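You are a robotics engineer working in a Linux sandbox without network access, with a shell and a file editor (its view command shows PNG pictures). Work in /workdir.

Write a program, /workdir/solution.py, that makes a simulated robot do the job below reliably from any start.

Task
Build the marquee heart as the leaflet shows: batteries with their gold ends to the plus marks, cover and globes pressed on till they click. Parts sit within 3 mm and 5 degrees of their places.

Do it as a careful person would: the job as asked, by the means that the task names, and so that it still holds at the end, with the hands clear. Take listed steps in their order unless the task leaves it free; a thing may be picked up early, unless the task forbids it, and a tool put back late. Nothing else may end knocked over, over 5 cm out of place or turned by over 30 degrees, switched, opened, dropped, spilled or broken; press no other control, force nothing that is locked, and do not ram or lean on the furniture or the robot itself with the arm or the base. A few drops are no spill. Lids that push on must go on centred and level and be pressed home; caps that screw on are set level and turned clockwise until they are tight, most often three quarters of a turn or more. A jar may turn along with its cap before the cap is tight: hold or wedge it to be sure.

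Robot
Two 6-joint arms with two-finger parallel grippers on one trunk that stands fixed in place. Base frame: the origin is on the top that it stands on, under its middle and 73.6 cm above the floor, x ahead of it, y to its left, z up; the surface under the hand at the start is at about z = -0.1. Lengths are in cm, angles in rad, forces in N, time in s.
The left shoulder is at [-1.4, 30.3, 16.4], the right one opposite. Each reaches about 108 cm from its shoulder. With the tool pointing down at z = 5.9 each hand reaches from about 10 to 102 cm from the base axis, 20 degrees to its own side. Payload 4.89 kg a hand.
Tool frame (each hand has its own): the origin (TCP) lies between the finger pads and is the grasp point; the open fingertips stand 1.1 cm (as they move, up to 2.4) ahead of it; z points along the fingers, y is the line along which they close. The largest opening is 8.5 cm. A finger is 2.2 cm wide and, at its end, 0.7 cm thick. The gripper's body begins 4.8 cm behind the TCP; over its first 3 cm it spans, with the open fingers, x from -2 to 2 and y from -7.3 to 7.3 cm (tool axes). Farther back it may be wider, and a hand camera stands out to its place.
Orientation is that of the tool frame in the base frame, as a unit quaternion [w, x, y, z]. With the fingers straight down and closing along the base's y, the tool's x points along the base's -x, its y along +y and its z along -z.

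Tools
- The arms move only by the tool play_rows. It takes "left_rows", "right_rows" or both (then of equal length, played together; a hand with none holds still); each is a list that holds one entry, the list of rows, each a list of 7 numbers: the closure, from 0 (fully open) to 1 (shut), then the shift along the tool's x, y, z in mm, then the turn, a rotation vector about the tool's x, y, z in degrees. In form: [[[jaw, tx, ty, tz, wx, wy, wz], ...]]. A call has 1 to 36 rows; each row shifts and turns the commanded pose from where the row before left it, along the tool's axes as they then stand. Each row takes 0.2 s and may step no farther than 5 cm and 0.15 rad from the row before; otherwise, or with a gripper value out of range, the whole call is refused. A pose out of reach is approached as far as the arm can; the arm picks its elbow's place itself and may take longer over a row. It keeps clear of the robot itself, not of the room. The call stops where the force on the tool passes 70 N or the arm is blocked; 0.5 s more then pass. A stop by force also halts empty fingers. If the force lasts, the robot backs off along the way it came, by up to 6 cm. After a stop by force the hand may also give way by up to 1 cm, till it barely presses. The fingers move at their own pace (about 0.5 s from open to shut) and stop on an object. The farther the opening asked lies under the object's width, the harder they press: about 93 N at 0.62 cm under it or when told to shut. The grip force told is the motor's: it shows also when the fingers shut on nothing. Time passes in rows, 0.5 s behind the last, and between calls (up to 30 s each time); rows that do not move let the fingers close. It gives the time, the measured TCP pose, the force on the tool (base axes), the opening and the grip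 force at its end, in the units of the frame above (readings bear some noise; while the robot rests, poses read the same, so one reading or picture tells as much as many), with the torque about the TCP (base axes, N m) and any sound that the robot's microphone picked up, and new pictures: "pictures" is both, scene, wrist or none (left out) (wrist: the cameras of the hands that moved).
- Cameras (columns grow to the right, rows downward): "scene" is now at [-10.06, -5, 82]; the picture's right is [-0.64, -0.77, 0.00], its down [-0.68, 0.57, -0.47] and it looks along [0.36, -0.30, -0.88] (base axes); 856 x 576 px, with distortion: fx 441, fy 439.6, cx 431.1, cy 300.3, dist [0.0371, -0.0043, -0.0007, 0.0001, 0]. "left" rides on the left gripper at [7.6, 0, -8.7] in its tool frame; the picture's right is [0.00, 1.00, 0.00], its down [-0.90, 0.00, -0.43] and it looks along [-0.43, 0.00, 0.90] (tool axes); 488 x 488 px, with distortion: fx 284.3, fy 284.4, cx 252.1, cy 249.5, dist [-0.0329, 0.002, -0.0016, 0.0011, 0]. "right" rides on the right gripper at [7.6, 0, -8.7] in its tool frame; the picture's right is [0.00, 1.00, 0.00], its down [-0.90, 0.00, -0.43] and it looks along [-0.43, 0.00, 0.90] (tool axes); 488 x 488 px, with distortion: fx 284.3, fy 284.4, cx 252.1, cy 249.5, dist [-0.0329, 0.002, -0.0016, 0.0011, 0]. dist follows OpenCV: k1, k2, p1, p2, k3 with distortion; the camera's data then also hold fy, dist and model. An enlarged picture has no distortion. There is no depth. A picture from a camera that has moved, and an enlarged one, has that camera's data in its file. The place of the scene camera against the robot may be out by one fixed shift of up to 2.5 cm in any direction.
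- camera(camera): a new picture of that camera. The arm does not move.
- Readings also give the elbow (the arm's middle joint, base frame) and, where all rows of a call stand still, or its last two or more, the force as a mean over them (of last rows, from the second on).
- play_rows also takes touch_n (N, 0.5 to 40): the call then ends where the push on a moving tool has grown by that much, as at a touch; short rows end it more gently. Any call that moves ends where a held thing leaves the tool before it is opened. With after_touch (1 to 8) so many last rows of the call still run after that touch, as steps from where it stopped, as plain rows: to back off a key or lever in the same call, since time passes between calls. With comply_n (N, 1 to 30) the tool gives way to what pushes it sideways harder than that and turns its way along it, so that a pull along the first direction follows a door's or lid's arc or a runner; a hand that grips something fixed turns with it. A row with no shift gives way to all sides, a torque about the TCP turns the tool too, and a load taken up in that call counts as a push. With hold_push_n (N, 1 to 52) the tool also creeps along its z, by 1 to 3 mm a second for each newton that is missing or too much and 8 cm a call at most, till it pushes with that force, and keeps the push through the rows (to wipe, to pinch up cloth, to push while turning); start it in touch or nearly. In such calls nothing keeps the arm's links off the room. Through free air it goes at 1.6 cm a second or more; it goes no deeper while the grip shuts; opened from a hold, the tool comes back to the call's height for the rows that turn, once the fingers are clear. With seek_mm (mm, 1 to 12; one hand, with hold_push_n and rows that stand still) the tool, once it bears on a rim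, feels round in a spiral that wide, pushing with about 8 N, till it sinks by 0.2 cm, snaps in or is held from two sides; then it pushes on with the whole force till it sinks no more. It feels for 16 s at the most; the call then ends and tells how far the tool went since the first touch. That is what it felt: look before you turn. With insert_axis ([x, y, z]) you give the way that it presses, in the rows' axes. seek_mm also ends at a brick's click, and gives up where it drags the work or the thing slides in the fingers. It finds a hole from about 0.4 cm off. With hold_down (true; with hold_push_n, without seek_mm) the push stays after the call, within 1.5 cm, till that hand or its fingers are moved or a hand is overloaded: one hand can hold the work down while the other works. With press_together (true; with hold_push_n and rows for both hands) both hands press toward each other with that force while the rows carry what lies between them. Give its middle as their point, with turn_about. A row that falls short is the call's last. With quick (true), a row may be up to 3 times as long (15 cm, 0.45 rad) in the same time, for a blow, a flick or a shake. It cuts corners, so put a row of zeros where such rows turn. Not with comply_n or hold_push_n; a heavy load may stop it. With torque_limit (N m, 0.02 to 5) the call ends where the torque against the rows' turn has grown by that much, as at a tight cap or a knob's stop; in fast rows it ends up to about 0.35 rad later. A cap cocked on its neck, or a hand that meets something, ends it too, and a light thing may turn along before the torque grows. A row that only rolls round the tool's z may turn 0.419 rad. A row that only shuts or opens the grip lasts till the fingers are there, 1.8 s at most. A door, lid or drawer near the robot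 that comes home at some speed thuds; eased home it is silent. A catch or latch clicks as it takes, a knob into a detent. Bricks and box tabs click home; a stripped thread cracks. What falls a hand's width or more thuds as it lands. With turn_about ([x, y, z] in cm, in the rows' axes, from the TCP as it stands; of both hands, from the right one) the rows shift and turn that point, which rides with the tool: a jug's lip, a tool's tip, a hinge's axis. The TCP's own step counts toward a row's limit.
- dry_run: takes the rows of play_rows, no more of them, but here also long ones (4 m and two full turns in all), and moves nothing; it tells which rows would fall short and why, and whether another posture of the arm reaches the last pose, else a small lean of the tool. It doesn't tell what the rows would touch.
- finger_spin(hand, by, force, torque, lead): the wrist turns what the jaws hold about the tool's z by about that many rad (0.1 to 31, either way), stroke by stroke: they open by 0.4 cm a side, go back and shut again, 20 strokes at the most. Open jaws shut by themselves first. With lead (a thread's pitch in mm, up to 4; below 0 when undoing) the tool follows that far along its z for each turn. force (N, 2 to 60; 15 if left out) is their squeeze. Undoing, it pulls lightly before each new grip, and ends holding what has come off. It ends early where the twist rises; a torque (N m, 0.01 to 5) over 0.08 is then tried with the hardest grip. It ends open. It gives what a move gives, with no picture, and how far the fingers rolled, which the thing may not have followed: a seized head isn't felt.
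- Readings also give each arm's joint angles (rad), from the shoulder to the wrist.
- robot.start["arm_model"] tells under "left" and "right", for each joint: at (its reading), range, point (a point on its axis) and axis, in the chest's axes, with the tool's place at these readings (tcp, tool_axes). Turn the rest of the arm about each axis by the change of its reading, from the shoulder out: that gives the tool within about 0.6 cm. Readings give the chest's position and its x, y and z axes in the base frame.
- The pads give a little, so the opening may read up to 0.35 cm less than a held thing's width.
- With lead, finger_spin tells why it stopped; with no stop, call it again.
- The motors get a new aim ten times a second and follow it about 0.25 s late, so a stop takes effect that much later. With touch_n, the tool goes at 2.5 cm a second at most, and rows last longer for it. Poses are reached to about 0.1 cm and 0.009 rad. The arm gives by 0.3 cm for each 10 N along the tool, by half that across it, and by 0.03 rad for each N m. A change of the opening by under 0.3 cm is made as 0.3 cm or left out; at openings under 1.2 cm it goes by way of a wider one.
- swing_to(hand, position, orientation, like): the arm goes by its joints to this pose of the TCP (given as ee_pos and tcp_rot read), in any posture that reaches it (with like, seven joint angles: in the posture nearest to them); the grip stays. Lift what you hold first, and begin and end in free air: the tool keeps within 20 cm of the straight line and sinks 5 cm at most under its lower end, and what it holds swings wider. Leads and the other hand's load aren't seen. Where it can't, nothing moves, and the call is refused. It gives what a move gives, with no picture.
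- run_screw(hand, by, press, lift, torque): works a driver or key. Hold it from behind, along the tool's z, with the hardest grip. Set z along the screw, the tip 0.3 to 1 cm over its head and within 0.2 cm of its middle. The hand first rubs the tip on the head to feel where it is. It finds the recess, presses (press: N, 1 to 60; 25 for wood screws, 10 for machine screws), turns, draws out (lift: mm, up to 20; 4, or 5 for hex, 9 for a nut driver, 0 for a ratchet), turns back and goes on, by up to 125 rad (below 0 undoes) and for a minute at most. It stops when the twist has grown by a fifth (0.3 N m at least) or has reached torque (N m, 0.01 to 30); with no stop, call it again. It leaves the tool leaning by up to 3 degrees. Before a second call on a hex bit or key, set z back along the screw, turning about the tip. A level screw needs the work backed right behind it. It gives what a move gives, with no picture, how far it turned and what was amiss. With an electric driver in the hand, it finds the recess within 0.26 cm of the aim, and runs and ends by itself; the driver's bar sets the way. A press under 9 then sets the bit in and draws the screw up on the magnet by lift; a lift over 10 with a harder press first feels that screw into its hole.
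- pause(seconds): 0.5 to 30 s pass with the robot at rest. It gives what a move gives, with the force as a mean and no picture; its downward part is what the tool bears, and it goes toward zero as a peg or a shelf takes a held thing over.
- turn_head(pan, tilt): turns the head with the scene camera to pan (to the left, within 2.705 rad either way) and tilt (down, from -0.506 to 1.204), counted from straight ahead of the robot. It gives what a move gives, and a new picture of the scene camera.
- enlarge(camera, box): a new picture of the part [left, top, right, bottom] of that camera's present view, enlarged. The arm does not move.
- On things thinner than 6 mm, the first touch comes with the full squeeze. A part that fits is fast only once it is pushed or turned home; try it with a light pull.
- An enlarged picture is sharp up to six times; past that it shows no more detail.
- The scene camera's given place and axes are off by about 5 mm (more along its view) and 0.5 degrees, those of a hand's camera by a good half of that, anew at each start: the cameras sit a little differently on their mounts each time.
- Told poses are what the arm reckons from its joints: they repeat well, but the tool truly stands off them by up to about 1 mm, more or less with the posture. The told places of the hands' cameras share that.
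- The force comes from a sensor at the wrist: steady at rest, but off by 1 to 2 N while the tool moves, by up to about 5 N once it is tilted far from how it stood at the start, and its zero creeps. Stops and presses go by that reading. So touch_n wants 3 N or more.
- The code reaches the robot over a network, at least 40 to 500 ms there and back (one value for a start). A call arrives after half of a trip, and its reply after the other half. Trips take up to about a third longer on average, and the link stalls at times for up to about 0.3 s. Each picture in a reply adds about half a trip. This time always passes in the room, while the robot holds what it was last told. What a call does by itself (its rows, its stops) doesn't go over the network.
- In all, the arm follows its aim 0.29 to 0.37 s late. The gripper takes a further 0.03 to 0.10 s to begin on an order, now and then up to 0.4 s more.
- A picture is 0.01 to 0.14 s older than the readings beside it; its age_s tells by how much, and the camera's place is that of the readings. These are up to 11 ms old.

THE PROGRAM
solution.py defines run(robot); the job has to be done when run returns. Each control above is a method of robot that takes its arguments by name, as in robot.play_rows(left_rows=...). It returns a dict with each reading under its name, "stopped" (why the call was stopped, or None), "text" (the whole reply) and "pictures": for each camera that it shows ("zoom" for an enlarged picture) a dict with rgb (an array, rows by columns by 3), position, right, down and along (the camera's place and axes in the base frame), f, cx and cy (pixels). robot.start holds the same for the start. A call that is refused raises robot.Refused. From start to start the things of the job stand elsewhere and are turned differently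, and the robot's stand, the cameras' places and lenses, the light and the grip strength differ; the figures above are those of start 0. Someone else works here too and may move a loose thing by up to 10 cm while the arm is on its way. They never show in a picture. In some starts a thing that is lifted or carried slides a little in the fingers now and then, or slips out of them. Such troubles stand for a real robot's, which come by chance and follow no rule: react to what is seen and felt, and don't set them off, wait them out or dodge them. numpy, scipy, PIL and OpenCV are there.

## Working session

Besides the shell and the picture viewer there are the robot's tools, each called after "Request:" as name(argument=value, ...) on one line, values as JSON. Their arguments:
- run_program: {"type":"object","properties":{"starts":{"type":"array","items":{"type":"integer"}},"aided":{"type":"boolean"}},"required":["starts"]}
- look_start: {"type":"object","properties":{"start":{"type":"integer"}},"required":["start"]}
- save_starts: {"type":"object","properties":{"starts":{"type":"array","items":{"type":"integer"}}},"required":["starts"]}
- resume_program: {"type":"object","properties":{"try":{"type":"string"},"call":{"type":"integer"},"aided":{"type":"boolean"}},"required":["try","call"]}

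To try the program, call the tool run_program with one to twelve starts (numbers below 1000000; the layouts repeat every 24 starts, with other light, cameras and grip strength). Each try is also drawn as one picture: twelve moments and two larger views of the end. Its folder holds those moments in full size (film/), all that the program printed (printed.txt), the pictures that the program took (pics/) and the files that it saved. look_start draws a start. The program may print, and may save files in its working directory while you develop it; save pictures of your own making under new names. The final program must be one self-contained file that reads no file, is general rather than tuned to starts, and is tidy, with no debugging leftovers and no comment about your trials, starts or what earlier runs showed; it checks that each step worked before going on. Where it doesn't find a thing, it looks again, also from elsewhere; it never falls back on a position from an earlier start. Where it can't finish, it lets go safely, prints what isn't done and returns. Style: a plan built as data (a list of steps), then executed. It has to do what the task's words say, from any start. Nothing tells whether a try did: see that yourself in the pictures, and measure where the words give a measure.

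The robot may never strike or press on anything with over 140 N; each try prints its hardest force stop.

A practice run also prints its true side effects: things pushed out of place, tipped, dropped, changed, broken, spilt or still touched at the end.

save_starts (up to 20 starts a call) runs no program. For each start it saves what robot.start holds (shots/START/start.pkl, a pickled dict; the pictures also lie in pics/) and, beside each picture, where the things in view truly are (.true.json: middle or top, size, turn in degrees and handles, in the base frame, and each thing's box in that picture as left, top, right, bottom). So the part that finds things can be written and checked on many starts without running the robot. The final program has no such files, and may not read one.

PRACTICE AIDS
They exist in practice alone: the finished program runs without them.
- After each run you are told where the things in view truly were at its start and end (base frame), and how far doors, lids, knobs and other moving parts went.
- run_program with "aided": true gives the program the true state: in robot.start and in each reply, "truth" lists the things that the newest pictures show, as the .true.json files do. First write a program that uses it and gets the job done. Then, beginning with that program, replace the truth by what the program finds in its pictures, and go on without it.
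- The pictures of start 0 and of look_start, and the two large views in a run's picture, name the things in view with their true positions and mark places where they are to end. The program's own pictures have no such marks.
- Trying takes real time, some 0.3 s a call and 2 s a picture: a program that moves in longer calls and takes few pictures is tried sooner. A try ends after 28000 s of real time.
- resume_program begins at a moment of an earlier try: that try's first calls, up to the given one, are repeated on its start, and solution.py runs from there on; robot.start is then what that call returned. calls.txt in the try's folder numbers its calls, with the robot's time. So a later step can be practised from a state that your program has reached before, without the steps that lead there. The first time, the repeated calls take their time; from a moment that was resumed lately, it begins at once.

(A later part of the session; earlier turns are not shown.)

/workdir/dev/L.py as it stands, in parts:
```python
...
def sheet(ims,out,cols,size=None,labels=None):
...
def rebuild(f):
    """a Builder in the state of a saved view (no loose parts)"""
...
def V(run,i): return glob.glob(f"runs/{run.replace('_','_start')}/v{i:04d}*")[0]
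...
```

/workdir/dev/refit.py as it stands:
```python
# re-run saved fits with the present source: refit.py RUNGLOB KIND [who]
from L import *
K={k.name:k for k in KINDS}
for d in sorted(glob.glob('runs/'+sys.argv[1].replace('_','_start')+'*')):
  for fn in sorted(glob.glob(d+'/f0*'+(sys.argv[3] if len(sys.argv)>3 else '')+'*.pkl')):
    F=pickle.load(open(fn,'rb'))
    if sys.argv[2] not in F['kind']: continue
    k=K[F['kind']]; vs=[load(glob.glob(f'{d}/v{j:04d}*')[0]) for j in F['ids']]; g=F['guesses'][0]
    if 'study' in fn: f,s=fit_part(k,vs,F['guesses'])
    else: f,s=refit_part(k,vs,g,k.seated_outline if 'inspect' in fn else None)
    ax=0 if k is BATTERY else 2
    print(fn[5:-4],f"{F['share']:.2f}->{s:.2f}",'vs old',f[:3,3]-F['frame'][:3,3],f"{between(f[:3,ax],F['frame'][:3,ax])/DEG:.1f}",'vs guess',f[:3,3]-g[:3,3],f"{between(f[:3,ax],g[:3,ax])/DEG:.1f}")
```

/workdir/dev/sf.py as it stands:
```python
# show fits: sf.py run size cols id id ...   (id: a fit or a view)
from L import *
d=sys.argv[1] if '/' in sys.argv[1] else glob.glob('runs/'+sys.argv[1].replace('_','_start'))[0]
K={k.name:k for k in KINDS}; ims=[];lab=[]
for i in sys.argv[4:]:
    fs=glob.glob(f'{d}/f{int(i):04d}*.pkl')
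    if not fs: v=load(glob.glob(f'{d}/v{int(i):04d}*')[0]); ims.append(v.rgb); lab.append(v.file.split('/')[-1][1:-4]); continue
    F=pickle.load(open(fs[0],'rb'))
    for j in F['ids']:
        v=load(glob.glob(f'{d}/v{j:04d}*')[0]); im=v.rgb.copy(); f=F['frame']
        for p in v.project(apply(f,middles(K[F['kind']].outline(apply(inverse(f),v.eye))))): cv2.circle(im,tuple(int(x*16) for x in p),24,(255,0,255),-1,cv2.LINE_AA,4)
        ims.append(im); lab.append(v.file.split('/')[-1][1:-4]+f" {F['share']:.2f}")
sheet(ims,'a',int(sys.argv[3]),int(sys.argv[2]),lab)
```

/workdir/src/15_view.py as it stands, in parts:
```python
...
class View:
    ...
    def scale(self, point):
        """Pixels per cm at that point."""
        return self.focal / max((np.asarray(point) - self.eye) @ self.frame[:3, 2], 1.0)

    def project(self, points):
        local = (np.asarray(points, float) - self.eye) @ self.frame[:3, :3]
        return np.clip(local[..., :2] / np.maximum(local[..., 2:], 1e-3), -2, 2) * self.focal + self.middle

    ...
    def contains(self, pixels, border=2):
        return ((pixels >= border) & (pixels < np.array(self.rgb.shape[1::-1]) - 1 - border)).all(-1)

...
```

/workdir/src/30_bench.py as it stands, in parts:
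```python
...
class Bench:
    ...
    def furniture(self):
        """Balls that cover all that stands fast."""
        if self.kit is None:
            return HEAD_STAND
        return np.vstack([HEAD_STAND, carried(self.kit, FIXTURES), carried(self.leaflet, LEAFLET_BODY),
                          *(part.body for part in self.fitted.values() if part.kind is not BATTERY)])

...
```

Request:
run_program(starts=[58,39,46,26,28,29,31,32,33,40])

```text
start 58: the program ran to its end; ended at 979 s after 654 calls; force stops 0; side effects: none; picture: runs/015_start58/film.png
truly, at the start (base frame, cm): heart face middle [32.9, -5.6, 2.6], turned 178.0 degrees; battery middle [47.9, -61.3, 1.6], turned -91.0 degrees; battery cover middle [22.0, -76.9, 1.3], turned 6.0 degrees; bulb globe middle [37.0, -64.9, 1.9], turned 4.0 degrees; bulb globe middle [38.9, -55.8, 1.9], turned 10.0 degrees; bulb globe middle [42.9, -63.7, 2.2], turned -91.0 degrees; bulb globe middle [35.0, -84.0, 1.0], turned -27.0 degrees; bulb globe middle [27.6, -59.7, 1.9], turned 58.0 degrees; bulb globe middle [33.0, -65.8, 1.9], turned -164.0 degrees; bulb globe middle [30.5, -74.8, 1.9], turned 79.0 degrees; bulb globe middle [46.0, -71.0, 1.9], turned 128.0 degrees; bulb globe middle [50.8, -84.1, 1.0], turned 77.0 degrees; bulb globe middle [32.2, -56.4, 1.9], turned -87.0 degrees; heart shell middle [34.7, -40.8, 3.3], turned -91.0 degrees; marquee heart leaflet middle [61.2, -41.3, 13.2], turned -91.0 degrees; project board middle [34.4, -40.8, 1.0], turned -91.0 degrees
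truly, at the end (base frame, cm): heart face middle [34.9, -40.9, 5.7], turned -92.0 degrees; bulb globe middle [40.5, -50.3, 6.1], turned 115.0 degrees; bulb globe middle [43.2, -45.8, 6.1], turned -118.0 degrees; bulb globe middle [31.7, -36.7, 6.1], turned -32.0 degrees; bulb globe middle [43.4, -36.3, 6.1], turned 145.0 degrees; bulb globe middle [31.5, -44.7, 6.1], turned 61.0 degrees; bulb globe middle [27.6, -40.6, 6.1], turned -4.0 degrees; bulb globe middle [40.4, -41.0, 6.1], turned -80.0 degrees; bulb globe middle [35.8, -32.8, 6.1], turned -51.0 degrees; bulb globe middle [41.0, -31.6, 6.1], turned -97.0 degrees; bulb globe middle [35.4, -48.9, 6.1], turned 43.0 degrees; blue shorts middle [14.5, 21.6, 3.1], its own corners (two of the hem, then the upper outer ends) [[10.0, 23.1, 0.1], [11.0, 10.3, 0.1], [21.9, 9.7, 0.6], [24.6, 22.7, 0.3]], the middle of its top edge [16.9, 13.8, 0.1], 19% lying open
The marquee heart is built.
END calls 654 t 979 cpu 52

start 39: the program ran to its end; ended at 957 s after 649 calls; force stops 0; side effects: none; picture: runs/015_start39/film.png
truly, at the start (base frame, cm): heart face middle [29.1, -10.1, 2.5], turned -88.0 degrees; battery middle [21.7, -49.5, 1.5], turned 89.0 degrees; battery middle [30.6, -65.1, 1.5], turned -89.0 degrees; battery cover middle [32.1, -78.0, 1.2], turned 111.0 degrees; bulb globe middle [51.2, -80.3, 1.8], turned -160.0 degrees; bulb globe middle [50.7, -51.5, 1.8], turned 13.0 degrees; bulb globe middle [43.8, -63.0, 1.8], turned -29.0 degrees; bulb globe middle [40.7, -86.3, 1.8], turned -143.0 degrees; bulb globe middle [51.1, -43.4, 1.8], turned 139.0 degrees; bulb globe middle [57.0, -72.8, 0.8], turned -14.0 degrees; bulb globe middle [33.6, -87.1, 1.8], turned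 158.0 degrees; bulb globe middle [42.3, -76.8, 1.8], turned -165.0 degrees; bulb globe middle [48.6, -91.5, 0.8], turned 107.0 degrees; bulb globe middle [34.4, -64.6, 1.8], turned -121.0 degrees; heart shell middle [36.9, -45.4, 3.1], turned -89.0 degrees; project board middle [36.6, -45.4, 0.9], turned -89.0 degrees
truly, at the end (base frame, cm): heart face middle [37.1, -45.4, 5.5], turned -89.0 degrees; bulb globe middle [42.5, -45.4, 6.0], turned -90.0 degrees; bulb globe middle [29.6, -45.6, 6.0], turned -99.0 degrees; bulb globe middle [33.6, -41.5, 6.0], turned -70.0 degrees; bulb globe middle [45.3, -40.6, 6.0], turned -116.0 degrees; bulb globe middle [33.7, -49.5, 6.0], turned -97.0 degrees; bulb globe middle [45.4, -50.1, 6.0], turned 96.0 degrees; bulb globe middle [42.7, -36.0, 6.0], turned -117.0 degrees; bulb globe middle [37.6, -37.4, 6.0], turned -51.0 degrees; bulb globe middle [43.0, -54.7, 6.0], turned -52.0 degrees; bulb globe middle [37.8, -53.5, 6.0], turned 71.0 degrees; blue shorts middle [13.8, 15.9, 3.0], its own corners (two of the hem, then the upper outer ends) [[9.3, 17.2, 0.0], [10.9, 4.5, 0.0], [21.8, 4.4, 0.5], [23.9, 17.5, 0.1]], the middle of its top edge [16.6, 8.3, 0.0], 19% lying open
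white globe 4: no white globe lies where one was seen
The marquee heart is built.
END calls 649 t 957 cpu 62

start 46: the program ran to its end; ended at 1413 s after 800 calls; force stops 0; side effects: none; picture: runs/015_start46/film.png
truly, at the start (base frame, cm): heart face middle [30.4, -12.4, 2.7], turned -170.0 degrees; battery middle [4.7, -58.8, 0.6], turned 63.0 degrees; battery middle [28.9, -64.1, 1.5], turned 4.0 degrees; battery cover middle [10.9, -66.3, 0.4], turned 170.0 degrees; bulb globe middle [30.0, -73.3, 1.9], turned -11.0 degrees; bulb globe middle [30.2, -57.6, 1.9], turned -139.0 degrees; bulb globe middle [42.2, -63.3, 1.9], turned 79.0 degrees; bulb globe middle [46.3, -82.2, 1.9], turned 135.0 degrees; bulb globe middle [46.0, -63.8, 1.9], turned 21.0 degrees; bulb globe middle [39.6, -70.4, 1.9], turned -16.0 degrees; bulb globe middle [30.8, -78.2, 1.9], turned -53.0 degrees; bulb globe middle [49.1, -75.0, 1.0], turned -140.0 degrees; bulb globe middle [40.9, -85.6, 1.0], turned -31.0 degrees; bulb globe middle [35.3, -60.2, 1.9], turned 131.0 degrees
truly, at the end (base frame, cm): heart face middle [33.5, -41.5, 5.6], turned -92.0 degrees; bulb globe middle [30.2, -37.4, 6.0], turned -31.0 degrees; bulb globe middle [30.0, -57.4, 1.9], turned 131.0 degrees; bulb globe middle [30.0, -45.4, 6.0], turned 68.0 degrees; bulb globe middle [46.5, -82.0, 1.9], turned 46.0 degrees; bulb globe middle [39.0, -51.0, 6.0], turned 151.0 degrees; bulb globe middle [39.7, -70.2, 1.8], turned 73.0 degrees; bulb globe middle [38.9, -41.6, 6.0], turned -87.0 degrees; bulb globe middle [49.1, -75.0, 1.0], turned -140.0 degrees; bulb globe middle [40.9, -85.6, 1.0], turned -31.0 degrees; bulb globe middle [35.6, -60.0, 1.9], turned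 42.0 degrees; blue shorts middle [14.7, 21.5, 3.1], its own corners (two of the hem, then the upper outer ends) [[10.3, 23.0, 0.0], [11.0, 10.3, 0.0], [21.8, 9.3, 0.5], [24.9, 22.3, 0.2]], the middle of its top edge [16.9, 13.6, 0.0], 18% lying open
white globe 4: the white globe is no longer where it was measured
white globe 4: the fingers met something beside the white globe
white globe 4: no white globe lies where one was seen
white globe 5: the fingers met something beside the white globe
white globe 5: the right hand cannot look at the white globe
white globe 5: no white globe lies where one was seen
white globe 5: no white globe lies where one was seen
white globe 5: no white globe lies where one was seen
white globe 5: the right hand cannot look at the white globe
white globe 5: no white globe lies where one was seen
white globe 5: no white globe lies where one was seen
white globe 5: no white globe lies where one was seen
white globe 5: no white globe lies where one was seen
white globe 5: no white globe lies where one was seen
white globe 5: no white globe lies where one was seen
white globe 5: no white globe lies where one was seen
white globe 5: no white globe lies where one was seen
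white globe 5: no white globe lies where one was seen
white globe 5: no white globe lies where one was seen
Not done: white globe 5, yellow globe 1, yellow globe 2, yellow globe 3, yellow globe 4, yellow globe 5
END calls 800 t 1413 cpu 271

start 26: the program ran to its end; ended at 1161 s after 746 calls; force stops 0; side effects: none; picture: runs/015_start26/film.png
truly, at the start (base frame, cm): heart face middle [32.6, -12.4, 2.5], turned -179.0 degrees; battery middle [18.8, -66.8, 0.5], turned -134.0 degrees; battery middle [37.6, -58.7, 1.4], turned -176.0 degrees; battery cover middle [35.3, -66.3, 1.4], turned 72.0 degrees; bulb globe middle [43.7, -80.4, 1.7], turned -102.0 degrees; bulb globe middle [49.0, -57.1, 1.7], turned -155.0 degrees; bulb globe middle [51.6, -65.1, 1.9], turned -84.0 degrees; bulb globe middle [57.4, -73.7, 1.7], turned 164.0 degrees; bulb globe middle [55.2, -54.7, 1.7], turned 168.0 degrees; bulb globe middle [56.2, -79.7, 1.7], turned 179.0 degrees; bulb globe middle [39.1, -81.6, 1.7], turned -140.0 degrees; bulb globe middle [58.6, -69.8, 1.7], turned -86.0 degrees; bulb globe middle [51.3, -88.3, 0.7], turned -38.0 degrees; bulb globe middle [54.8, -45.3, 1.7], turned -143.0 degrees
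truly, at the end (base frame, cm): heart face middle [40.9, -43.5, 5.4], turned -84.0 degrees; bulb globe middle [46.3, -42.9, 5.9], turned 20.0 degrees; bulb globe middle [42.3, -51.3, 5.9], turned 48.0 degrees; bulb globe middle [37.9, -47.7, 5.9], turned -154.0 degrees; bulb globe middle [49.7, -47.3, 5.9], turned -150.0 degrees; bulb globe middle [37.1, -39.7, 5.9], turned -64.0 degrees; bulb globe middle [48.7, -37.9, 5.9], turned 146.0 degrees; bulb globe middle [47.6, -52.2, 5.9], turned 131.0 degrees; bulb globe middle [40.7, -35.4, 5.9], turned -49.0 degrees; bulb globe middle [45.7, -33.5, 5.9], turned 24.0 degrees; bulb globe middle [33.5, -44.1, 5.9], turned -27.0 degrees; blue shorts middle [13.3, 16.2, 2.9], its own corners (two of the hem, then the upper outer ends) [[8.7, 17.1, -0.1], [11.1, 4.6, -0.1], [22.0, 5.2, 0.4], [23.2, 18.4, 0.0]], the middle of its top edge [16.6, 8.7, -0.1], 19% lying open
the face: the right hand has no room to grip the face
the face: the right hand has no room to grip the face
The marquee heart is built.
END calls 746 t 1161 cpu 98

start 28: the program ran to its end; ended at 884 s after 641 calls; force stops 0; side effects: none; picture: runs/015_start28/film.png
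truly, at the start (base frame, cm): heart face middle [32.4, -13.1, 2.0], turned -7.0 degrees; battery middle [13.1, -84.3, 0.8], turned 51.0 degrees; battery middle [26.4, -67.9, 0.8], turned -166.0 degrees; battery cover middle [16.4, -76.1, 0.6], turned 41.0 degrees; bulb globe middle [37.1, -95.0, 0.2], turned 18.0 degrees; bulb globe middle [43.8, -46.1, 1.1], turned 78.0 degrees; bulb globe middle [25.2, -61.2, 1.1], turned 111.0 degrees; bulb globe middle [42.6, -83.1, 1.1], turned 47.0 degrees; bulb globe middle [42.2, -66.6, 1.1], turned 82.0 degrees; bulb globe middle [42.6, -74.2, 1.1], turned 96.0 degrees; bulb globe middle [35.3, -90.8, 0.2], turned -69.0 degrees; bulb globe middle [32.2, -85.2, 1.2], turned 1.0 degrees; bulb globe middle [35.2, -71.5, 1.1], turned 56.0 degrees; bulb globe middle [38.2, -63.0, 1.1], turned 4.0 degrees
truly, at the end (base frame, cm): heart face middle [30.6, -46.8, 4.9], turned -93.0 degrees; bulb globe middle [36.8, -37.7, 5.3], turned 11.0 degrees; bulb globe middle [31.6, -38.7, 5.3], turned -79.0 degrees; bulb globe middle [27.4, -42.5, 5.3], turned -5.0 degrees; bulb globe middle [38.6, -51.9, 5.3], turned -103.0 degrees; bulb globe middle [35.9, -47.0, 5.3], turned -108.0 degrees; bulb globe middle [30.7, -54.8, 5.3], turned 68.0 degrees; bulb globe middle [35.7, -56.4, 5.3], turned 5.0 degrees; bulb globe middle [39.1, -42.5, 5.3], turned -93.0 degrees; bulb globe middle [26.9, -50.5, 5.3], turned 23.0 degrees; bulb globe middle [23.1, -46.3, 5.3], turned -10.0 degrees; blue shorts middle [12.7, 16.4, 2.4], its own corners (two of the hem, then the upper outer ends) [[8.3, 18.1, -0.6], [8.8, 5.3, -0.6], [19.6, 4.2, -0.2], [22.8, 17.1, -0.5]], the middle of its top edge [14.8, 8.6, -0.6], 19% lying open
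The marquee heart is built.
END calls 641 t 884 cpu 69

start 29: the program ran to its end; ended at 946 s after 621 calls; force stops 0; side effects: none; picture: runs/015_start29/film.png
truly, at the start (base frame, cm): heart face middle [36.3, -10.8, 2.9], turned -106.0 degrees; battery middle [24.5, -65.0, 0.7], turned 14.0 degrees; battery middle [44.8, -63.4, 1.6], turned 2.0 degrees; bulb globe middle [56.2, -69.0, 1.9], turned -87.0 degrees; bulb globe middle [48.4, -59.1, 1.9], turned 100.0 degrees; bulb globe middle [57.4, -57.3, 1.9], turned -179.0 degrees; bulb globe middle [56.2, -42.3, 1.9], turned -173.0 degrees; bulb globe middle [49.7, -69.6, 1.9], turned 125.0 degrees; bulb globe middle [43.6, -77.6, 1.9], turned 54.0 degrees; bulb globe middle [51.6, -85.1, 1.0], turned -95.0 degrees; bulb globe middle [46.6, -81.9, 1.9], turned 169.0 degrees; bulb globe middle [53.0, -26.4, 1.9], turned 8.0 degrees; heart shell middle [42.6, -42.1, 3.3], turned -84.0 degrees; marquee heart leaflet middle [68.9, -39.2, 13.3], turned -84.0 degrees; project board middle [42.3, -42.2, 1.0], turned -84.0 degrees
truly, at the end (base frame, cm): heart face middle [43.0, -42.1, 5.7], turned -82.0 degrees; bulb globe middle [48.3, -41.4, 6.1], turned -105.0 degrees; bulb globe middle [51.8, -45.7, 6.1], turned -123.0 degrees; bulb globe middle [39.0, -38.6, 6.1], turned -59.0 degrees; bulb globe middle [44.6, -50.0, 6.1], turned 56.0 degrees; bulb globe middle [40.1, -46.6, 6.1], turned 31.0 degrees; bulb globe middle [42.5, -34.1, 6.1], turned -84.0 degrees; bulb globe middle [49.9, -50.6, 6.1], turned 134.0 degrees; bulb globe middle [50.5, -36.3, 6.1], turned 138.0 degrees; bulb globe middle [47.4, -32.1, 6.1], turned -121.0 degrees; bulb globe middle [35.6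, -43.1, 6.1], turned 35.0 degrees; blue shorts middle [14.4, 17.1, 3.2], its own corners (two of the hem, then the upper outer ends) [[9.8, 18.0, 0.1], [12.4, 5.5, 0.1], [23.3, 6.2, 0.6], [24.3, 19.5, 0.3]], the middle of its top edge [17.8, 9.7, 0.1], 18% lying open
The marquee heart is built.
END calls 621 t 946 cpu 54

start 31: the program crashed; ended at 2618 s after 1435 calls; force stops 0; side effects: none; picture: runs/015_start31/film.png
truly, at the start (base frame, cm): heart face middle [35.1, -16.0, 2.3], turned -102.0 degrees; battery middle [13.9, -59.1, 1.2], turned 167.0 degrees; battery middle [24.7, -66.0, 1.2], turned 58.0 degrees; battery cover middle [7.5, -70.8, 0.0], turned 89.0 degrees; bulb globe middle [37.2, -84.8, 1.5], turned 85.0 degrees; bulb globe middle [40.4, -71.4, 1.5], turned -41.0 degrees; bulb globe middle [34.8, -71.9, 1.5], turned -15.0 degrees; bulb globe middle [42.1, -88.2, 1.5], turned 99.0 degrees; bulb globe middle [26.3, -71.9, 1.5], turned -43.0 degrees; bulb globe middle [20.6, -92.4, 0.7], turned -95.0 degrees; bulb globe middle [26.4, -90.9, 1.5], turned 86.0 degrees; bulb globe middle [44.1, -84.0, 0.7], turned 169.0 degrees; bulb globe middle [24.4, -84.8, 1.5], turned -57.0 degrees; bulb globe middle [33.9, -64.9, 1.5], turned 98.0 degrees; blue shorts middle [14.4, 13.8, 2.7], its own corners (two of the hem, then the upper outer ends) [[10.1, 15.6, -0.3], [10.1, 2.8, -0.3], [20.9, 1.3, 0.2], [24.6, 14.1, -0.2]], the middle of its top edge [16.2, 5.9, -0.3], 19% lying open
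truly, at the end (base frame, cm): heart face middle [30.1, -50.1, 5.3], turned -96.0 degrees; bulb globe middle [34.9, -59.9, 5.7], turned 120.0 degrees; bulb globe middle [31.6, -42.1, 5.7], turned -61.0 degrees; bulb globe middle [27.2, -45.7, 5.8], turned -15.0 degrees; bulb globe middle [43.4, -89.3, 0.6], turned 9.0 degrees; bulb globe middle [26.4, -53.6, 5.8], turned 16.0 degrees; bulb globe middle [37.9, -55.5, 5.7], turned -120.0 degrees; bulb globe middle [36.8, -41.3, 5.7], turned -84.0 degrees; bulb globe middle [29.9, -58.0, 5.7], turned -139.0 degrees; bulb globe middle [35.5, -50.5, 5.7], turned -92.0 degrees; bulb globe middle [22.8, -49.2, 5.8], turned 22.0 degrees; heart shell middle [30.0, -50.0, 2.9], turned -96.0 degrees; project board middle [29.7, -49.9, 0.6], turned -95.0 degrees; marquee heart leaflet middle [57.2, -53.9, 12.8], turned -96.0 degrees
  File "solution.py", line 1810, in run
    try: _run(robot)
         ~~~~^^^^^^^
  File "solution.py", line 1740, in run
    left = execute(builder, make_plan(builder.bench.plus_marks))
  File "solution.py", line 1730, in execute
    if all(step in builder.bench.fitted for step in plan) or not all(builder.do(step) for step in plan):
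                                                                 ~~~^^^^^^^^^^^^^^^^^^^^^^^^^^^^^^^^^^^
  File "solution.py", line 1730, in <genexpr>
    if all(step in builder.bench.fitted for step in plan) or not all(builder.do(step) for step in plan):
                                                                     ~~~~~~~~~~^^^^^^
  File "solution.py", line 1787, in g
    r=f(self,*a,**k)
  File "solution.py", line 1680, in do
    return step in self.bench.fitted or self.persist(step.name, self.attempt, step)
                                        ~~~~~~~~~~~~^^^^^^^^^^^^^^^^^^^^^^^^^^^^^^^
  File "solution.py", line 1672, in persist
    if action(*arguments):
       ~~~~~~^^^^^^^^^^^^
  File "solution.py", line 1631, in attempt
    self.fetch(step)
    ~~~~~~~~~~^^^^^^
  File "solution.py", line 1619, in fetch
    part = self.find(step.kind)
  File "solution.py", line 1297, in find
    self.survey([here, *sorted(SURVEY + WIDER_SURVEY, key=lambda spot: length(spot - here))], kind)
    ~~~~~~~~~~~^^^^^^^^^^^^^^^^^^^^^^^^^^^^^^^^^^^^^^^^^^^^^^^^^^^^^^^^^^^^^^^^^^^^^^^^^^^^^^^^^^^^
  File "solution.py", line 1787, in g
    r=f(self,*a,**k)
  File "solution.py", line 1288, in survey
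    bench.note(bench.sightings(self.hand.picture(target), missing))
               ~~~~~~~~~~~~~~~^^^^^^^^^^^^^^^^^^^^^^^^^^^^^^^^^^^^
  File "solution.py", line 1122, in sightings
    if not view.shows(frame[:3, 3], 6) or not has_its_colours(kind, view, frame):
                                              ~~~~~~~~~~~~~~~^^^^^^^^^^^^^^^^^^^
  File "solution.py", line 997, in has_its_colours
    return all(is_coloured(view, apply(frame, points), colour) for points, colour in kind.patches)
  File "solution.py", line 997, in <genexpr>
    return all(is_coloured(view, apply(frame, points), colour) for points, colour in kind.patches)
               ~~~~~~~~~~~^^^^^^^^^^^^^^^^^^^^^^^^^^^^^^^^^^^^
  File "solution.py", line 777, in is_coloured
    tone = view.tone(points) - view.white
           ~~~~~~~~~~~~~~~~~~^~~~~~~~~~~~
TypeError: unsupported operand type(s) for -: 'float' and 'NoneType'

start 32: the program ran to its end; ended at 1759 s after 990 calls; force stops 0; side effects: none; picture: runs/015_start32/film.png
truly, at the start (base frame, cm): heart face middle [29.8, -9.2, 2.0], turned -114.0 degrees; battery middle [21.0, -74.4, 0.9], turned -69.0 degrees; battery middle [28.1, -60.7, 0.9], turned -91.0 degrees; battery cover middle [29.3, -76.3, 0.7], turned 131.0 degrees; bulb globe middle [51.9, -75.2, 0.4], turned 29.0 degrees; bulb globe middle [48.9, -33.8, 1.2], turned -115.0 degrees; bulb globe middle [48.7, -62.8, 1.2], turned 153.0 degrees; bulb globe middle [48.2, -71.1, 1.2], turned 149.0 degrees; bulb globe middle [38.3, -59.7, 1.2], turned 131.0 degrees; bulb globe middle [36.9, -75.9, 1.2], turned -20.0 degrees; bulb globe middle [45.1, -79.6, 1.2], turned 169.0 degrees; bulb globe middle [40.4, -70.5, 1.2], turned -63.0 degrees; bulb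 globe middle [41.7, -86.0, 0.3], turned 27.0 degrees; bulb globe middle [31.9, -58.5, 1.2], turned 151.0 degrees; heart shell middle [35.2, -41.3, 2.6], turned -91.0 degrees; project board middle [34.9, -41.3, 0.3], turned -91.0 degrees
truly, at the end (base frame, cm): heart face middle [35.3, -41.5, 5.0], turned -91.0 degrees; bulb globe middle [32.0, -37.3, 5.4], turned -70.0 degrees; bulb globe middle [48.9, -33.8, 1.2], turned -115.0 degrees; bulb globe middle [48.2, -71.1, 1.2], turned 149.0 degrees; bulb globe middle [40.8, -50.9, 5.4], turned 115.0 degrees; bulb globe middle [37.0, -75.9, 1.2], turned -20.0 degrees; bulb globe middle [45.1, -79.6, 1.2], turned 169.0 degrees; bulb globe middle [40.4, -70.5, 1.2], turned -63.0 degrees; bulb globe middle [40.7, -41.5, 5.4], turned 35.0 degrees; bulb globe middle [31.9, -58.5, 1.2], turned 151.0 degrees; blue shorts middle [14.4, 20.9, 2.3], its own corners (two of the hem, then the upper outer ends) [[9.9, 22.3, -0.6], [11.0, 9.6, -0.6], [21.9, 9.0, -0.1], [24.5, 22.0, -0.5]], the middle of its top edge [16.8, 13.1, -0.6], 19% lying open
battery 2: the fingers met something beside the battery
battery 2: the battery is no longer where it was measured
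battery 2: the right arm stopped short: out of reach
white globe 1: the fingers met something beside the white globe
white globe 3: the fingers met something beside the white globe
white globe 4: the fingers met something beside the white globe
white globe 4: the fingers met something beside the white globe
white globe 4: the right arm stopped short: out of reach
white globe 4: no white globe lies where one was seen
white globe 5: no white globe lies where one was seen
white globe 5: no white globe lies where one was seen
white globe 5: the fingers met something beside the white globe
white globe 5: no white globe lies where one was seen
white globe 5: no white globe lies where one was seen
white globe 5: no white globe lies where one was seen
white globe 5: no white globe lies where one was seen
white globe 5: no white globe lies where one was seen
white globe 5: no white globe lies where one was seen
white globe 5: no white globe lies where one was seen
white globe 5: no white globe lies where one was seen
white globe 5: no white globe lies where one was seen
white globe 5: no white globe lies where one was seen
white globe 5: no white globe lies where one was seen
white globe 5: no white globe lies where one was seen
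white globe 5: no white globe lies where one was seen
Not done: white globe 5, yellow globe 1, yellow globe 2, yellow globe 3, yellow globe 4, yellow globe 5
END calls 990 t 1759 cpu 384

start 33: the program ran to its end; ended at 1174 s after 857 calls; force stops 0; side effects: none; picture: runs/015_start33/film.png
truly, at the start (base frame, cm): heart face middle [32.4, -15.4, 2.5], turned -81.0 degrees; battery middle [15.4, -78.2, 1.3], turned -30.0 degrees; battery middle [25.1, -61.2, 1.3], turned -94.0 degrees; battery cover middle [16.3, -69.5, 1.0], turned 66.0 degrees; bulb globe middle [35.7, -61.4, 1.6], turned 141.0 degrees; bulb globe middle [40.7, -64.0, 1.6], turned -52.0 degrees; bulb globe middle [30.7, -79.3, 1.6], turned 152.0 degrees; bulb globe middle [28.6, -63.2, 1.6], turned -176.0 degrees; bulb globe middle [37.8, -71.0, 1.6], turned -180.0 degrees; bulb globe middle [43.6, -78.9, 1.6], turned 77.0 degrees; bulb globe middle [26.3, -79.4, 1.6], turned 130.0 degrees; bulb globe middle [26.4, -67.8, 1.6], turned 65.0 degrees; bulb globe middle [41.8, -58.7, 1.6], turned -146.0 degrees; marquee heart leaflet middle [60.7, -40.1, 12.9], turned -95.0 degrees
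truly, at the end (base frame, cm): heart face middle [33.5, -42.4, 5.3], turned -93.0 degrees; bulb globe middle [38.6, -52.0, 5.8], turned 104.0 degrees; bulb globe middle [42.0, -38.1, 5.8], turned 139.0 degrees; bulb globe middle [30.3, -38.1, 5.8], turned -76.0 degrees; bulb globe middle [34.5, -34.4, 5.8], turned -55.0 degrees; bulb globe middle [29.8, -46.2, 5.8], turned 63.0 degrees; bulb globe middle [33.6, -50.4, 5.8], turned 65.0 degrees; bulb globe middle [39.7, -33.4, 5.8], turned -79.0 degrees; bulb globe middle [41.4, -47.6, 5.8], turned -149.0 degrees; bulb globe middle [38.8, -42.7, 5.8], turned 17.0 degrees; bulb globe middle [26.0, -41.9, 5.8], turned -89.0 degrees; blue shorts middle [15.9, 21.0, 2.8], its own corners (two of the hem, then the upper outer ends) [[11.5, 22.6, -0.2], [11.9, 9.9, -0.2], [22.7, 8.7, 0.2], [26.0, 21.6, -0.1]], the middle of its top edge [17.9, 13.1, -0.2], 19% lying open
battery 2: no battery lies where one was seen
The marquee heart is built.
END calls 857 t 1174 cpu 91

start 40: the program ran to its end; ended at 1528 s after 1013 calls; force stops 0; side effects: none; picture: runs/015_start40/film.png
truly, at the start (base frame, cm): heart face middle [36.8, 33.1, 2.7], turned -88.0 degrees; battery middle [23.4, -17.1, 1.4], turned 139.0 degrees; battery middle [51.5, -0.2, 1.4], turned -108.0 degrees; battery cover middle [27.8, -30.0, 1.2], turned 164.0 degrees; bulb globe middle [52.0, -32.7, 1.7], turned 73.0 degrees; bulb globe middle [51.8, -7.1, 1.7], turned 2.0 degrees; bulb globe middle [43.7, -14.0, 1.7], turned -6.0 degrees; bulb globe middle [36.2, -20.9, 1.7], turned 20.0 degrees; bulb globe middle [35.2, -14.5, 1.7], turned 22.0 degrees; bulb globe middle [47.5, -33.4, 2.0], turned -88.0 degrees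; bulb globe middle [53.7, -42.0, 0.8], turned 34.0 degrees; bulb globe middle [35.3, -34.4, 1.7], turned -73.0 degrees; bulb globe middle [52.0, -28.0, 1.7], turned 98.0 degrees; bulb globe middle [51.4, -15.2, 1.7], turned -69.0 degrees; marquee heart leaflet middle [64.5, 4.5, 13.1], turned -87.0 degrees; heart shell middle [37.6, 4.6, 3.1], turned -88.0 degrees
truly, at the end (base frame, cm): heart face middle [37.9, 4.7, 5.5], turned -88.0 degrees; battery middle [37.2, 4.7, 2.2], turned -88.0 degrees; bulb globe middle [43.9, -4.4, 5.9], turned 98.0 degrees; bulb globe middle [51.8, -7.1, 1.8], turned 2.0 degrees; bulb globe middle [34.3, 8.6, 6.1], turned -71.0 degrees; bulb globe middle [36.0, -29.6, 1.7], turned -140.0 degrees; bulb globe middle [34.6, 0.6, 5.9], turned -121.0 degrees; bulb globe middle [47.6, -33.4, 2.0], turned -88.0 degrees; bulb globe middle [53.7, -42.0, 0.8], turned 34.0 degrees; bulb globe middle [35.3, -34.3, 1.8], turned -73.0 degrees; bulb globe middle [43.2, 4.9, 6.1], turned -166.0 degrees; bulb globe middle [51.5, -15.2, 1.8], turned -69.0 degrees; blue shorts middle [14.1, 65.8, 3.0], its own corners (two of the hem, then the upper outer ends) [[9.6, 67.1, 0.0], [11.3, 54.4, 0.0], [22.2, 54.3, 0.4], [24.2, 67.4, 0.1]], the middle of its top edge [16.9, 58.2, -0.1], 19% lying open
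white globe 5: no white globe lies where one was seen
white globe 5: the right hand cannot look at the white globe
white globe 5: no white globe lies where one was seen
white globe 5: no white globe lies where one was seen
white globe 5: no white globe lies where one was seen
white globe 5: no white globe lies where one was seen
white globe 5: the right hand cannot look at the white globe
white globe 5: no white globe lies where one was seen
white globe 5: no white globe lies where one was seen
white globe 5: the right hand cannot look at the white globe
white globe 5: no white globe lies where one was seen
white globe 5: no white globe lies where one was seen
white globe 5: no white globe lies where one was seen
white globe 5: the right hand cannot look at the white globe
white globe 5: the right hand cannot look at the white globe
white globe 5: the right hand cannot look at the white globe
Not done: white globe 5, yellow globe 1, yellow globe 2, yellow globe 3, yellow globe 4, yellow globe 5
END calls 1013 t 1528 cpu 340
```

```bash
cd /workdir; mkdir -p bak/015; cp src/* bak/015/; for s in 58 39 28 29 33 26; do python3 dev/sm.py 015_$s 700; done; sed -n '/== white globe 4/,$p' runs/015_start46/log.txt | cut -c1-230 | head -32
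```

```text
58 (L10) calls 654 t 979 cpu 52 last yg5 snaps 13 setdown 4 home wg3,yg4 F 36 worst 0.14 | :shell#5(0.58) b1:inspect#67(0.66,0.14,2d) wg4:touch*2#341 yg4:inspect#570(0.99,0.14,0d) yg5:check_g#607(0.85,0.34,25d) 
     !The marquee heart is built.
39 (L15) calls 649 t 957 cpu 62 last yg5 snaps 13 setdown 6 home b2 F 28 worst 0.30 | :shell#5(0.59) b1:check_g#74(1.00,0.27,3d) b2:inspect#121(0.70,0.30,0d) wg4:study#367(0.13,0.40,6d) 
     !white globe 4: no white globe lies where one was seen 
     !The marquee heart is built.
28 (L4) calls 641 t 884 cpu 69 last yg5 snaps 13 setdown 6 home b2 F 31 worst 0.24 | :shell#5(0.53) b1:check_g#53(1.00,0.19,3d) b1:inspect#68(0.61,0.13,0d) b2:inspect#102(0.77,0.24,0d) wg4:touch*3#363 yg1:inspect#483(0.94,0.13,1d) 
     !The marquee heart is built.
29 (L5) calls 621 t 946 cpu 54 last yg5 snaps 13 setdown 4 home  F 27 worst 0.11 | :shell#5(0.56) b1:check_g#50(0.98,0.16,4d) b1:touch*3#51 wg2:touch*2#262 wg3:touch*5#301 wg5:touch*2#378 yg3:touch*2#519 yg4:touch*4#554 
     !The marquee heart is built.
33 (L9) calls 857 t 1174 cpu 91 last yg5 snaps 13 setdown 3 home b2,wg2,wg2,wg3,wg4,yg2,yg3,yg4,yg5 F 62 worst 0.17 | :shell#5(0.54) b2:study#73(0.41,0.32,4d) 
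     !battery 2: no battery lies where one was seen wg1:touch*2#267 wg3:inspect#419(0.92,0.17,0d) yg2:touch*2#639 yg2:inspect#654(1.00,0.15,0d) yg4:touch*2#757 yg4:inspect#772(0.97,0.13,0d) 
     !The marquee heart is built.
26 (L2) calls 746 t 1161 cpu 98 last yg5 snaps 13 setdown 5 home b1,b2,c F 39 worst 0.43 | :shell#5(0.52) b1:inspect#62(0.74,0.37,0d) b2:inspect#115(0.76,0.43,1d) c:inspect#167(0.97,0.13,0d) 
     !the face: the right hand has no room to grip the face 
     !the face: the right hand has no room to grip the face f:check_g#282(0.94,0.19,0d) yg1:check_g#502(0.86,0.31,8d) yg3:check_g#611(0.76,0.20,11d) yg3:touch*2#635 
     !The marquee heart is built.
== white globe 4 call 335 t 482 cpu 29
  338 study white globe 0.99 at [ 12.3  -21.9    1.01] moved [0.01 0.   0.04] 7.7deg tilt 90
  343 grip right yaw -159 lean 50 roll 0 w 2.10 open 3.30 cost 0.69
  344 pick white globe 0.20 at [ 12.32 -21.9    1.02] moved [0.02 0.   0.  ] 1.7deg tilt 90
white globe 4: the white globe is no longer where it was measured
  350 study white globe 1.00 at [  7.91 -43.84   0.24] moved [ 0.   -0.    0.03] 17.4deg tilt 91
  354 grip right yaw 134 lean 45 roll 0 w 2.15 open 2.65 cost 2.00
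  355 pick white globe 1.00 at [  7.9  -43.79   0.25] moved [-0.02  0.05  0.01] 1.0deg tilt 90
white globe 4: the fingers met something beside the white globe
  364 study white globe 0.19 at [ 12.08 -21.77   1.74] moved [ 0.05  0.04 -0.13] 24.6deg tilt 116
white globe 4: no white globe lies where one was seen
  374 study white globe 0.98 at [  8.88 -14.32   1.09] moved [-0.    0.    0.03] 1.1deg tilt 147
  381 grip right yaw 4 lean 18 roll 0 w 2.10 open 3.30 cost 3.26
  382 pick white globe 1.00 at [  8.82 -14.32   1.07] moved [-0.07  0.   -0.02] 0.3deg tilt 147
  387 check_grip white globe 0.97 at [-0.17 -0.    1.84] moved [ 0.04 -0.    0.04] 1.7deg tilt 147
  387 SET DOWN
  398 study white globe 1.00 at [ -7.55 -37.28   1.12] moved [-0.    0.    0.02] 10.4deg tilt 90
  402 grip right yaw -94 lean 50 roll 0 w 2.10 open 3.30 cost 0.69
  403 pick white globe 1.00 at [ -7.55 -37.3    1.12] moved [ 0.   -0.02 -0.  ] 0.3deg tilt 89
  408 check_grip white globe 0.97 at [-0.47  0.    1.82] moved [ 0.  0. -0.] 0.8deg tilt 90
  411 check_grip white globe 0.97 at [-0.48  0.01  1.81] moved [-0.01  0.   -0.01] 0.3deg tilt 1
  412 insert yaw -91 lean -40 roll -0 gap 2.08
    touch True [0.   0.   0.76]
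    touch True [-0.   -0.12  0.83]
    touch True [0.   0.12 0.14]
   [call 422 play_rows] ['heard: snap']
    press 0.14 0.11/6N -0.01/10N 0.00/4N
  429 follow_shell shell 0.97 [ 34.19 -41.53   0.79] moved [-0.02 -0.04 -0.  ] [-0.    0.    0.34]
  428 inspect white globe 0.96 at [ 5.19 -9.36  5.49] moved [ 0.   -0.01  0.06] 0.2deg tilt 0
== white globe 5 call 432 t 644 cpu 42
  435 study white globe 1.00 at [  7.65 -43.86   0.15] moved [ 0.01 -0.01  0.02] 16.7deg tilt 90
  439 grip right yaw 134 lean 35 roll 0 w 2.15 open 2.65 cost 2.16
```

```bash
cd /workdir; sed -n '/== white globe 5/,$p' runs/015_start46/log.txt | grep -v "lies where" | cut -c1-330 | sed -n 4,12p; python3 dev/sf.py 015_46 330 4 349 350 355 434 435 440; echo; grep -B3 "met something" runs/015_start32/log.txt | cut -c1-150; grep -h STOP runs/015*/log.txt | cut -c1-520
```

```text
  440 pick white globe 1.00 at [  7.66 -43.81   0.16] moved [0.01 0.05 0.01] 1.6deg tilt 89
white globe 5: the fingers met something beside the white globe
  496 survey w[34, -21]? w[8, -44] y[14, -41] y[16, -33] w[-23, -57]? w[-36, -11]? y[6, -28] y[2, -19] y[-3, -16] w[-15, -58]? leaflet [23.54 -0.19 12.88]
white globe 5: the right hand cannot look at the white globe
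  506 study white globe 0.29 at [-36.22 -10.37   1.24] moved [-0.06  0.11 -0.13] 8.7deg tilt 89
  515 study white globe 0.31 at [-23.68 -57.69  -0.12] moved [-0.11 -0.24 -0.04] 9.7deg tilt 122
  523 study white globe 0.38 at [-14.89 -58.05   0.41] moved [ 0.02 -0.1  -0.03] 16.3deg tilt 71
  579 survey w[-15, -58]? w[-21, -57]? w[-5, -58]? w[-36, -11]? w[-6, -6]? w[8, -44] w[34, -21]? y[13, -40] y[16, -33] y[6, -29] y[2, -19] y[-3, -16] w[-34, 37]? w[-21, 8]? w[-6, 6]? b[19, 21]? w[7, 32]? leaflet [23.54 -0.19 12.88]
white globe 5: the right hand cannot look at the white globe

  76 study battery 0.55 at [ -6.76 -19.58   0.87] moved [ 0.01 -0.12  0.13] 0.6deg tilt 90
  80 grip right yaw -90 lean 45 roll 0 w 1.43 open 1.93 cost 0.99
  81 pick battery 0.40 at [ -6.74 -19.59   0.87] moved [ 0.02 -0.01 -0.  ] 0.1deg tilt 90
battery 2: the fingers met something beside the battery
--
  340 study white globe 0.98 at [  2.64 -18.52   1.06] moved [-0.    0.    0.02] 7.0deg tilt 90
  344 grip right yaw -139 lean 45 roll 0 w 2.10 open 3.30 cost 0.98
  345 pick white globe 1.00 at [  2.64 -18.52   1.06] moved [-0.01  0.    0.  ] 0.9deg tilt 89
white globe 1: the fingers met something beside the white globe
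--
  441 study white globe 0.89 at [ 10.05 -38.29   1.03] moved [-0.   -0.   -0.01] 9.3deg tilt 89
  448 grip right yaw -101 lean 50 roll 0 w 2.10 open 3.30 cost 0.94
  449 pick white globe 1.00 at [ 10.12 -38.31   1.04] moved [ 0.07 -0.02  0.01] 0.6deg tilt 89
white globe 3: the fingers met something beside the white globe
--
  510 study white globe 1.00 at [  2.62 -18.46   1.02] moved [0.01 0.01 0.02] 6.7deg tilt 90
  516 grip right yaw -139 lean 45 roll 0 w 2.10 open 3.30 cost 0.99
  517 pick white globe 1.00 at [  2.63 -18.49   1.03] moved [ 0.02 -0.02  0.01] 0.9deg tilt 89
white globe 4: the fingers met something beside the white globe
  525 study white globe 1.00 at [ 10.03 -38.33   1.06] moved [ 0.   -0.    0.02] 9.9deg tilt 90
  529 grip right yaw -101 lean 56 roll 0 w 2.10 open 3.30 cost 1.06
  530 pick white globe 1.00 at [ 10.06 -38.28   1.08] moved [0.03 0.04 0.02] 0.7deg tilt 90
white globe 4: the fingers met something beside the white globe
--
  654 study white globe 1.00 at [ 10.21 -38.26   1.09] moved [0.   0.   0.03] 9.6deg tilt 89
  658 grip right yaw -101 lean 50 roll 0 w 2.10 open 3.30 cost 0.87
  659 pick white globe 1.00 at [ 10.2  -38.23   1.1 ] moved [-0.01  0.02  0.01] 0.2deg tilt 89
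white globe 5: the fingers met something beside the white globe
  1185 STOP from [28.54 -4.76 20.84] yaw -163 lean 25 roll 0 to [ 35.39 -83.95   7.85] yaw -163 lean 25 roll 0 67 now [ 35.89 -83.88   7.87] yaw -163 lean 25 roll 0 q [-1.43  0.22  2.12  2.27  1.13  1.4 ] want [-1.44  0.22  2.13  2.27  1.14  1.39] F [-0.3  1.1 -0.7] gap 8.48 ["right joints allow a turn about the tool's z of: [1.571, -4.363]"]
  1303 STOP from [28.4  -4.83 21.  ] yaw -163 lean 25 roll -0 to [ 35.47 -83.91   7.85] yaw -163 lean 25 roll 0 67 now [ 35.89 -83.74   7.82] yaw -163 lean 25 roll -0 q [-1.43  0.22  2.12  2.27  1.14  1.4 ] want [-1.43  0.22  2.13  2.27  1.14  1.4 ] F [-0.1  0.7  0.1] gap 8.51 ["right joints allow a turn about the tool's z of: [1.571, -4.363]"]
  135 STOP from [  2.64 -81.03  20.91] yaw 45 lean 25 roll 0 to [ 55.01 -85.81  20.82] yaw 90 lean 25 roll -0 14 now [ 54.86 -86.16  20.57] yaw 90 lean 25 roll 0 q [-0.83  0.32  1.71  2.37  1.86 -2.45] want [-0.83  0.32  1.71  2.36  1.86 -2.45] F [-0.2  0.  -0.3] gap 8.52 ["right joints allow a turn about the tool's z of: [5.411, -0.524]"]
  587 STOP from [44.55  5.26 20.82] yaw -11 lean 25 roll 0 to [  0.71 -90.58   7.66] yaw -56 lean 25 roll 0 43 now [  0.58 -90.53  38.6 ] yaw -56 lean 25 roll -0 q [-1.8   0.17  1.27  1.13  1.89 -0.78] want [-1.8   0.35  1.87  1.91  1.89 -0.78] F [-0.3  1.2  0.3] gap 8.52 ["right joints allow a turn about the tool's z of: [3.84, -2.269]"]
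```

View /workdir/pics/a.png

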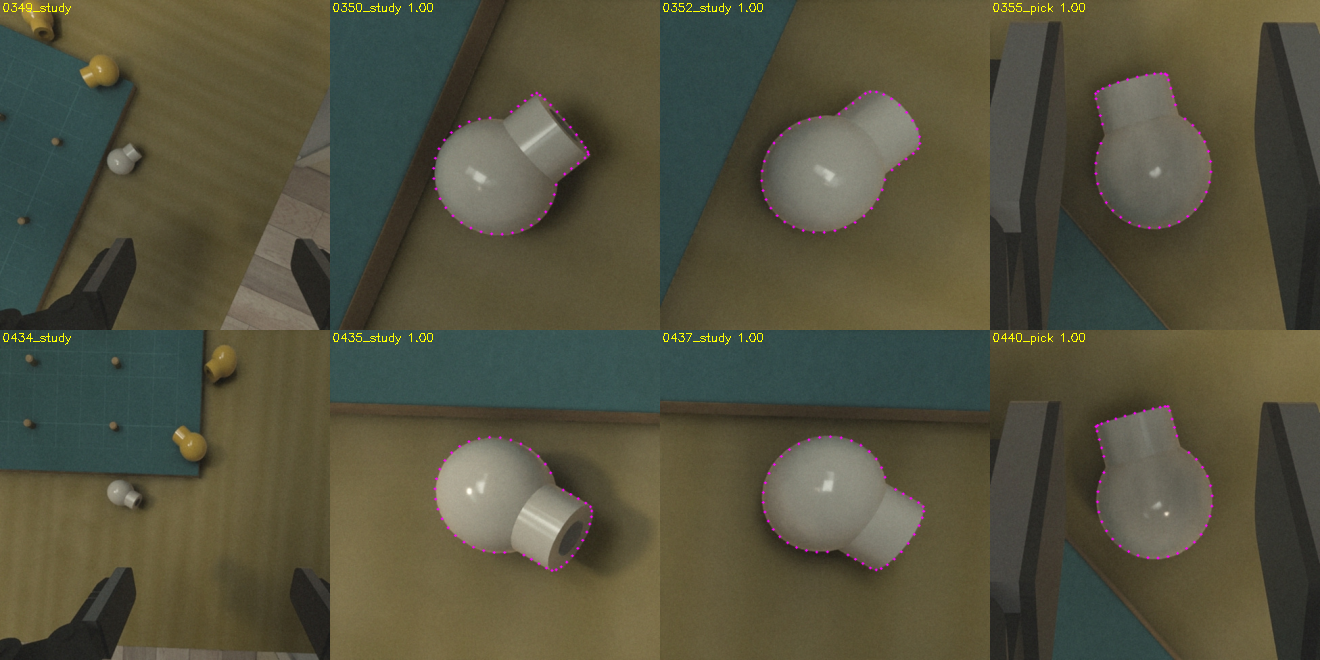

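```bash
cd /workdir; cat > dev/sv.py <<'E'
# views with the furniture drawn in: sv.py run size cols ids
from L import *
ims=[]
for i in sys.argv[4:]:
    B,v=rebuild(V(sys.argv[1],int(i))); im=v.rgb.copy(); o=B.bench.furniture(); o=o[(o[:,2]<B.bench.kit[2,3]+.8)&(o[:,3]<1)]
    for p in o:
        if v.contains(v.project(p[:3])): cv2.circle(im,tuple(int(x*16) for x in v.project(p[:3])),int(16*p[3]*v.scale(p[:3])),(255,0,255),1,cv2.LINE_AA,4)
    ims.append(im)
sheet(ims,'a',int(sys.argv[3]),int(sys.argv[2]),sys.argv[4:])
E
python3 dev/sv.py 015_32 330 4 75 76 81 340 345 440 441 449; sed -n '/== white globe 5/,$p' runs/015_start40/log.txt | grep -v "lies where" | cut -c1-300 | head -8; grep "^==" runs/015_start31/log.txt | tail -3; python3 dev/sm.py 015_31 1500
```

```text
== white globe 5 call 555 t 709 cpu 38
  558 study white globe 0.37 at [ 13.58 -47.67  -0.22] moved [ 0.03 -0.06  0.05] 36.4deg tilt 86
  616 survey y[-3, -25] y[-4, -31] w[-4, -58]? w[-30, -52]? w[13, -47]? w[26, -58]? w[4, -13]? y[8, -39] y[-5, -39] w[-6, -6]? y[-4, -34] y[12, -20] c[-39, -1]? w[-40, -36]? y[13, -12] w[-40, 29]? c[-36, 31]? leaflet [23.89 -1.4  12.8 ]
white globe 5: the right hand cannot look at the white globe
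  622 follow_shell shell 1.00 [38.41  4.77  0.74] moved [ 0.    0.08 -0.01] [ 0.    0.   -0.08]
  628 study white globe 0.33 at [-40.29  28.9    1.99] moved [0.05 0.13 0.17] 54.1deg tilt 55
  643 study white globe 0.16 at [ 26.47 -58.02  -0.21] moved [ 0.   -0.01 -0.12] 41.5deg tilt 49
  653 study white globe 0.37 at [-30.38 -51.66   1.07] moved [ 0.    0.01 -0.07] 25.5deg tilt 54
== yellow globe 3 call 670 t 817 cpu 48
== yellow globe 4 call 703 t 861 cpu 50
== yellow globe 5 call 814 t 1004 cpu 62
31 (L7) calls 1435 t 2618 cpu 632 last yg5 snaps 9 setdown 4 home wg1,wg1,wg2,wg2,wg3,wg4,wg5,wg5,yg1,yg1,yg2,yg4 F 62 worst 0.26 | b1:check_g#52(0.90,0.03,6d) b1:check_g#55(0.95,0.19,6d) b2:inspect#108(0.71,0.25,0d) b2:inspect#116(0.71,0.26,0d) b2:inspect#124(0.71,0.24,0d) wg1:inspect#226(0.96,0.15,0d) wg2:inspect#288(0.53,0.09,1d) wg3:inspect#332(0.90,0.16,0d) wg4:study#359(0.22,0.25,39d) 
     !white globe 4: no white globe lies where one was seen wg5:inspect#451(0.96,0.18,0d) wg5:inspect#476(0.97,0.17,0d) yg1:check_g#518(0.92,0.30,3d) yg1:inspect#573(0.97,0.13,0d) 
     !yellow globe 4: the fingers met something beside the yellow globe 
     !yellow globe 4: the fingers met something beside the yellow globe 
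     !yellow globe 4: the fingers met something beside the yellow globe yg4:inspect#789(0.97,0.15,0d) 
     !yellow globe 5: the fingers met something beside the yellow globe 
     !yellow globe 5: the fingers met something beside the yellow globe 
     !yellow globe 5: the fingers met something beside the yellow globe 
     !yellow globe 5: the fingers met something beside the yellow globe 
     !yellow globe 5: the fingers met something beside the yellow globe 
     !yellow globe 5: the right arm stopped short: out of reach 
     !yellow globe 5: the fingers met something beside the yellow globe 
     !yellow globe 5: the right arm stopped short: out of reach 
     !yellow globe 5: the fingers met something beside the yellow globe 
     !yellow globe 5: the left hand cannot look at the shell
```

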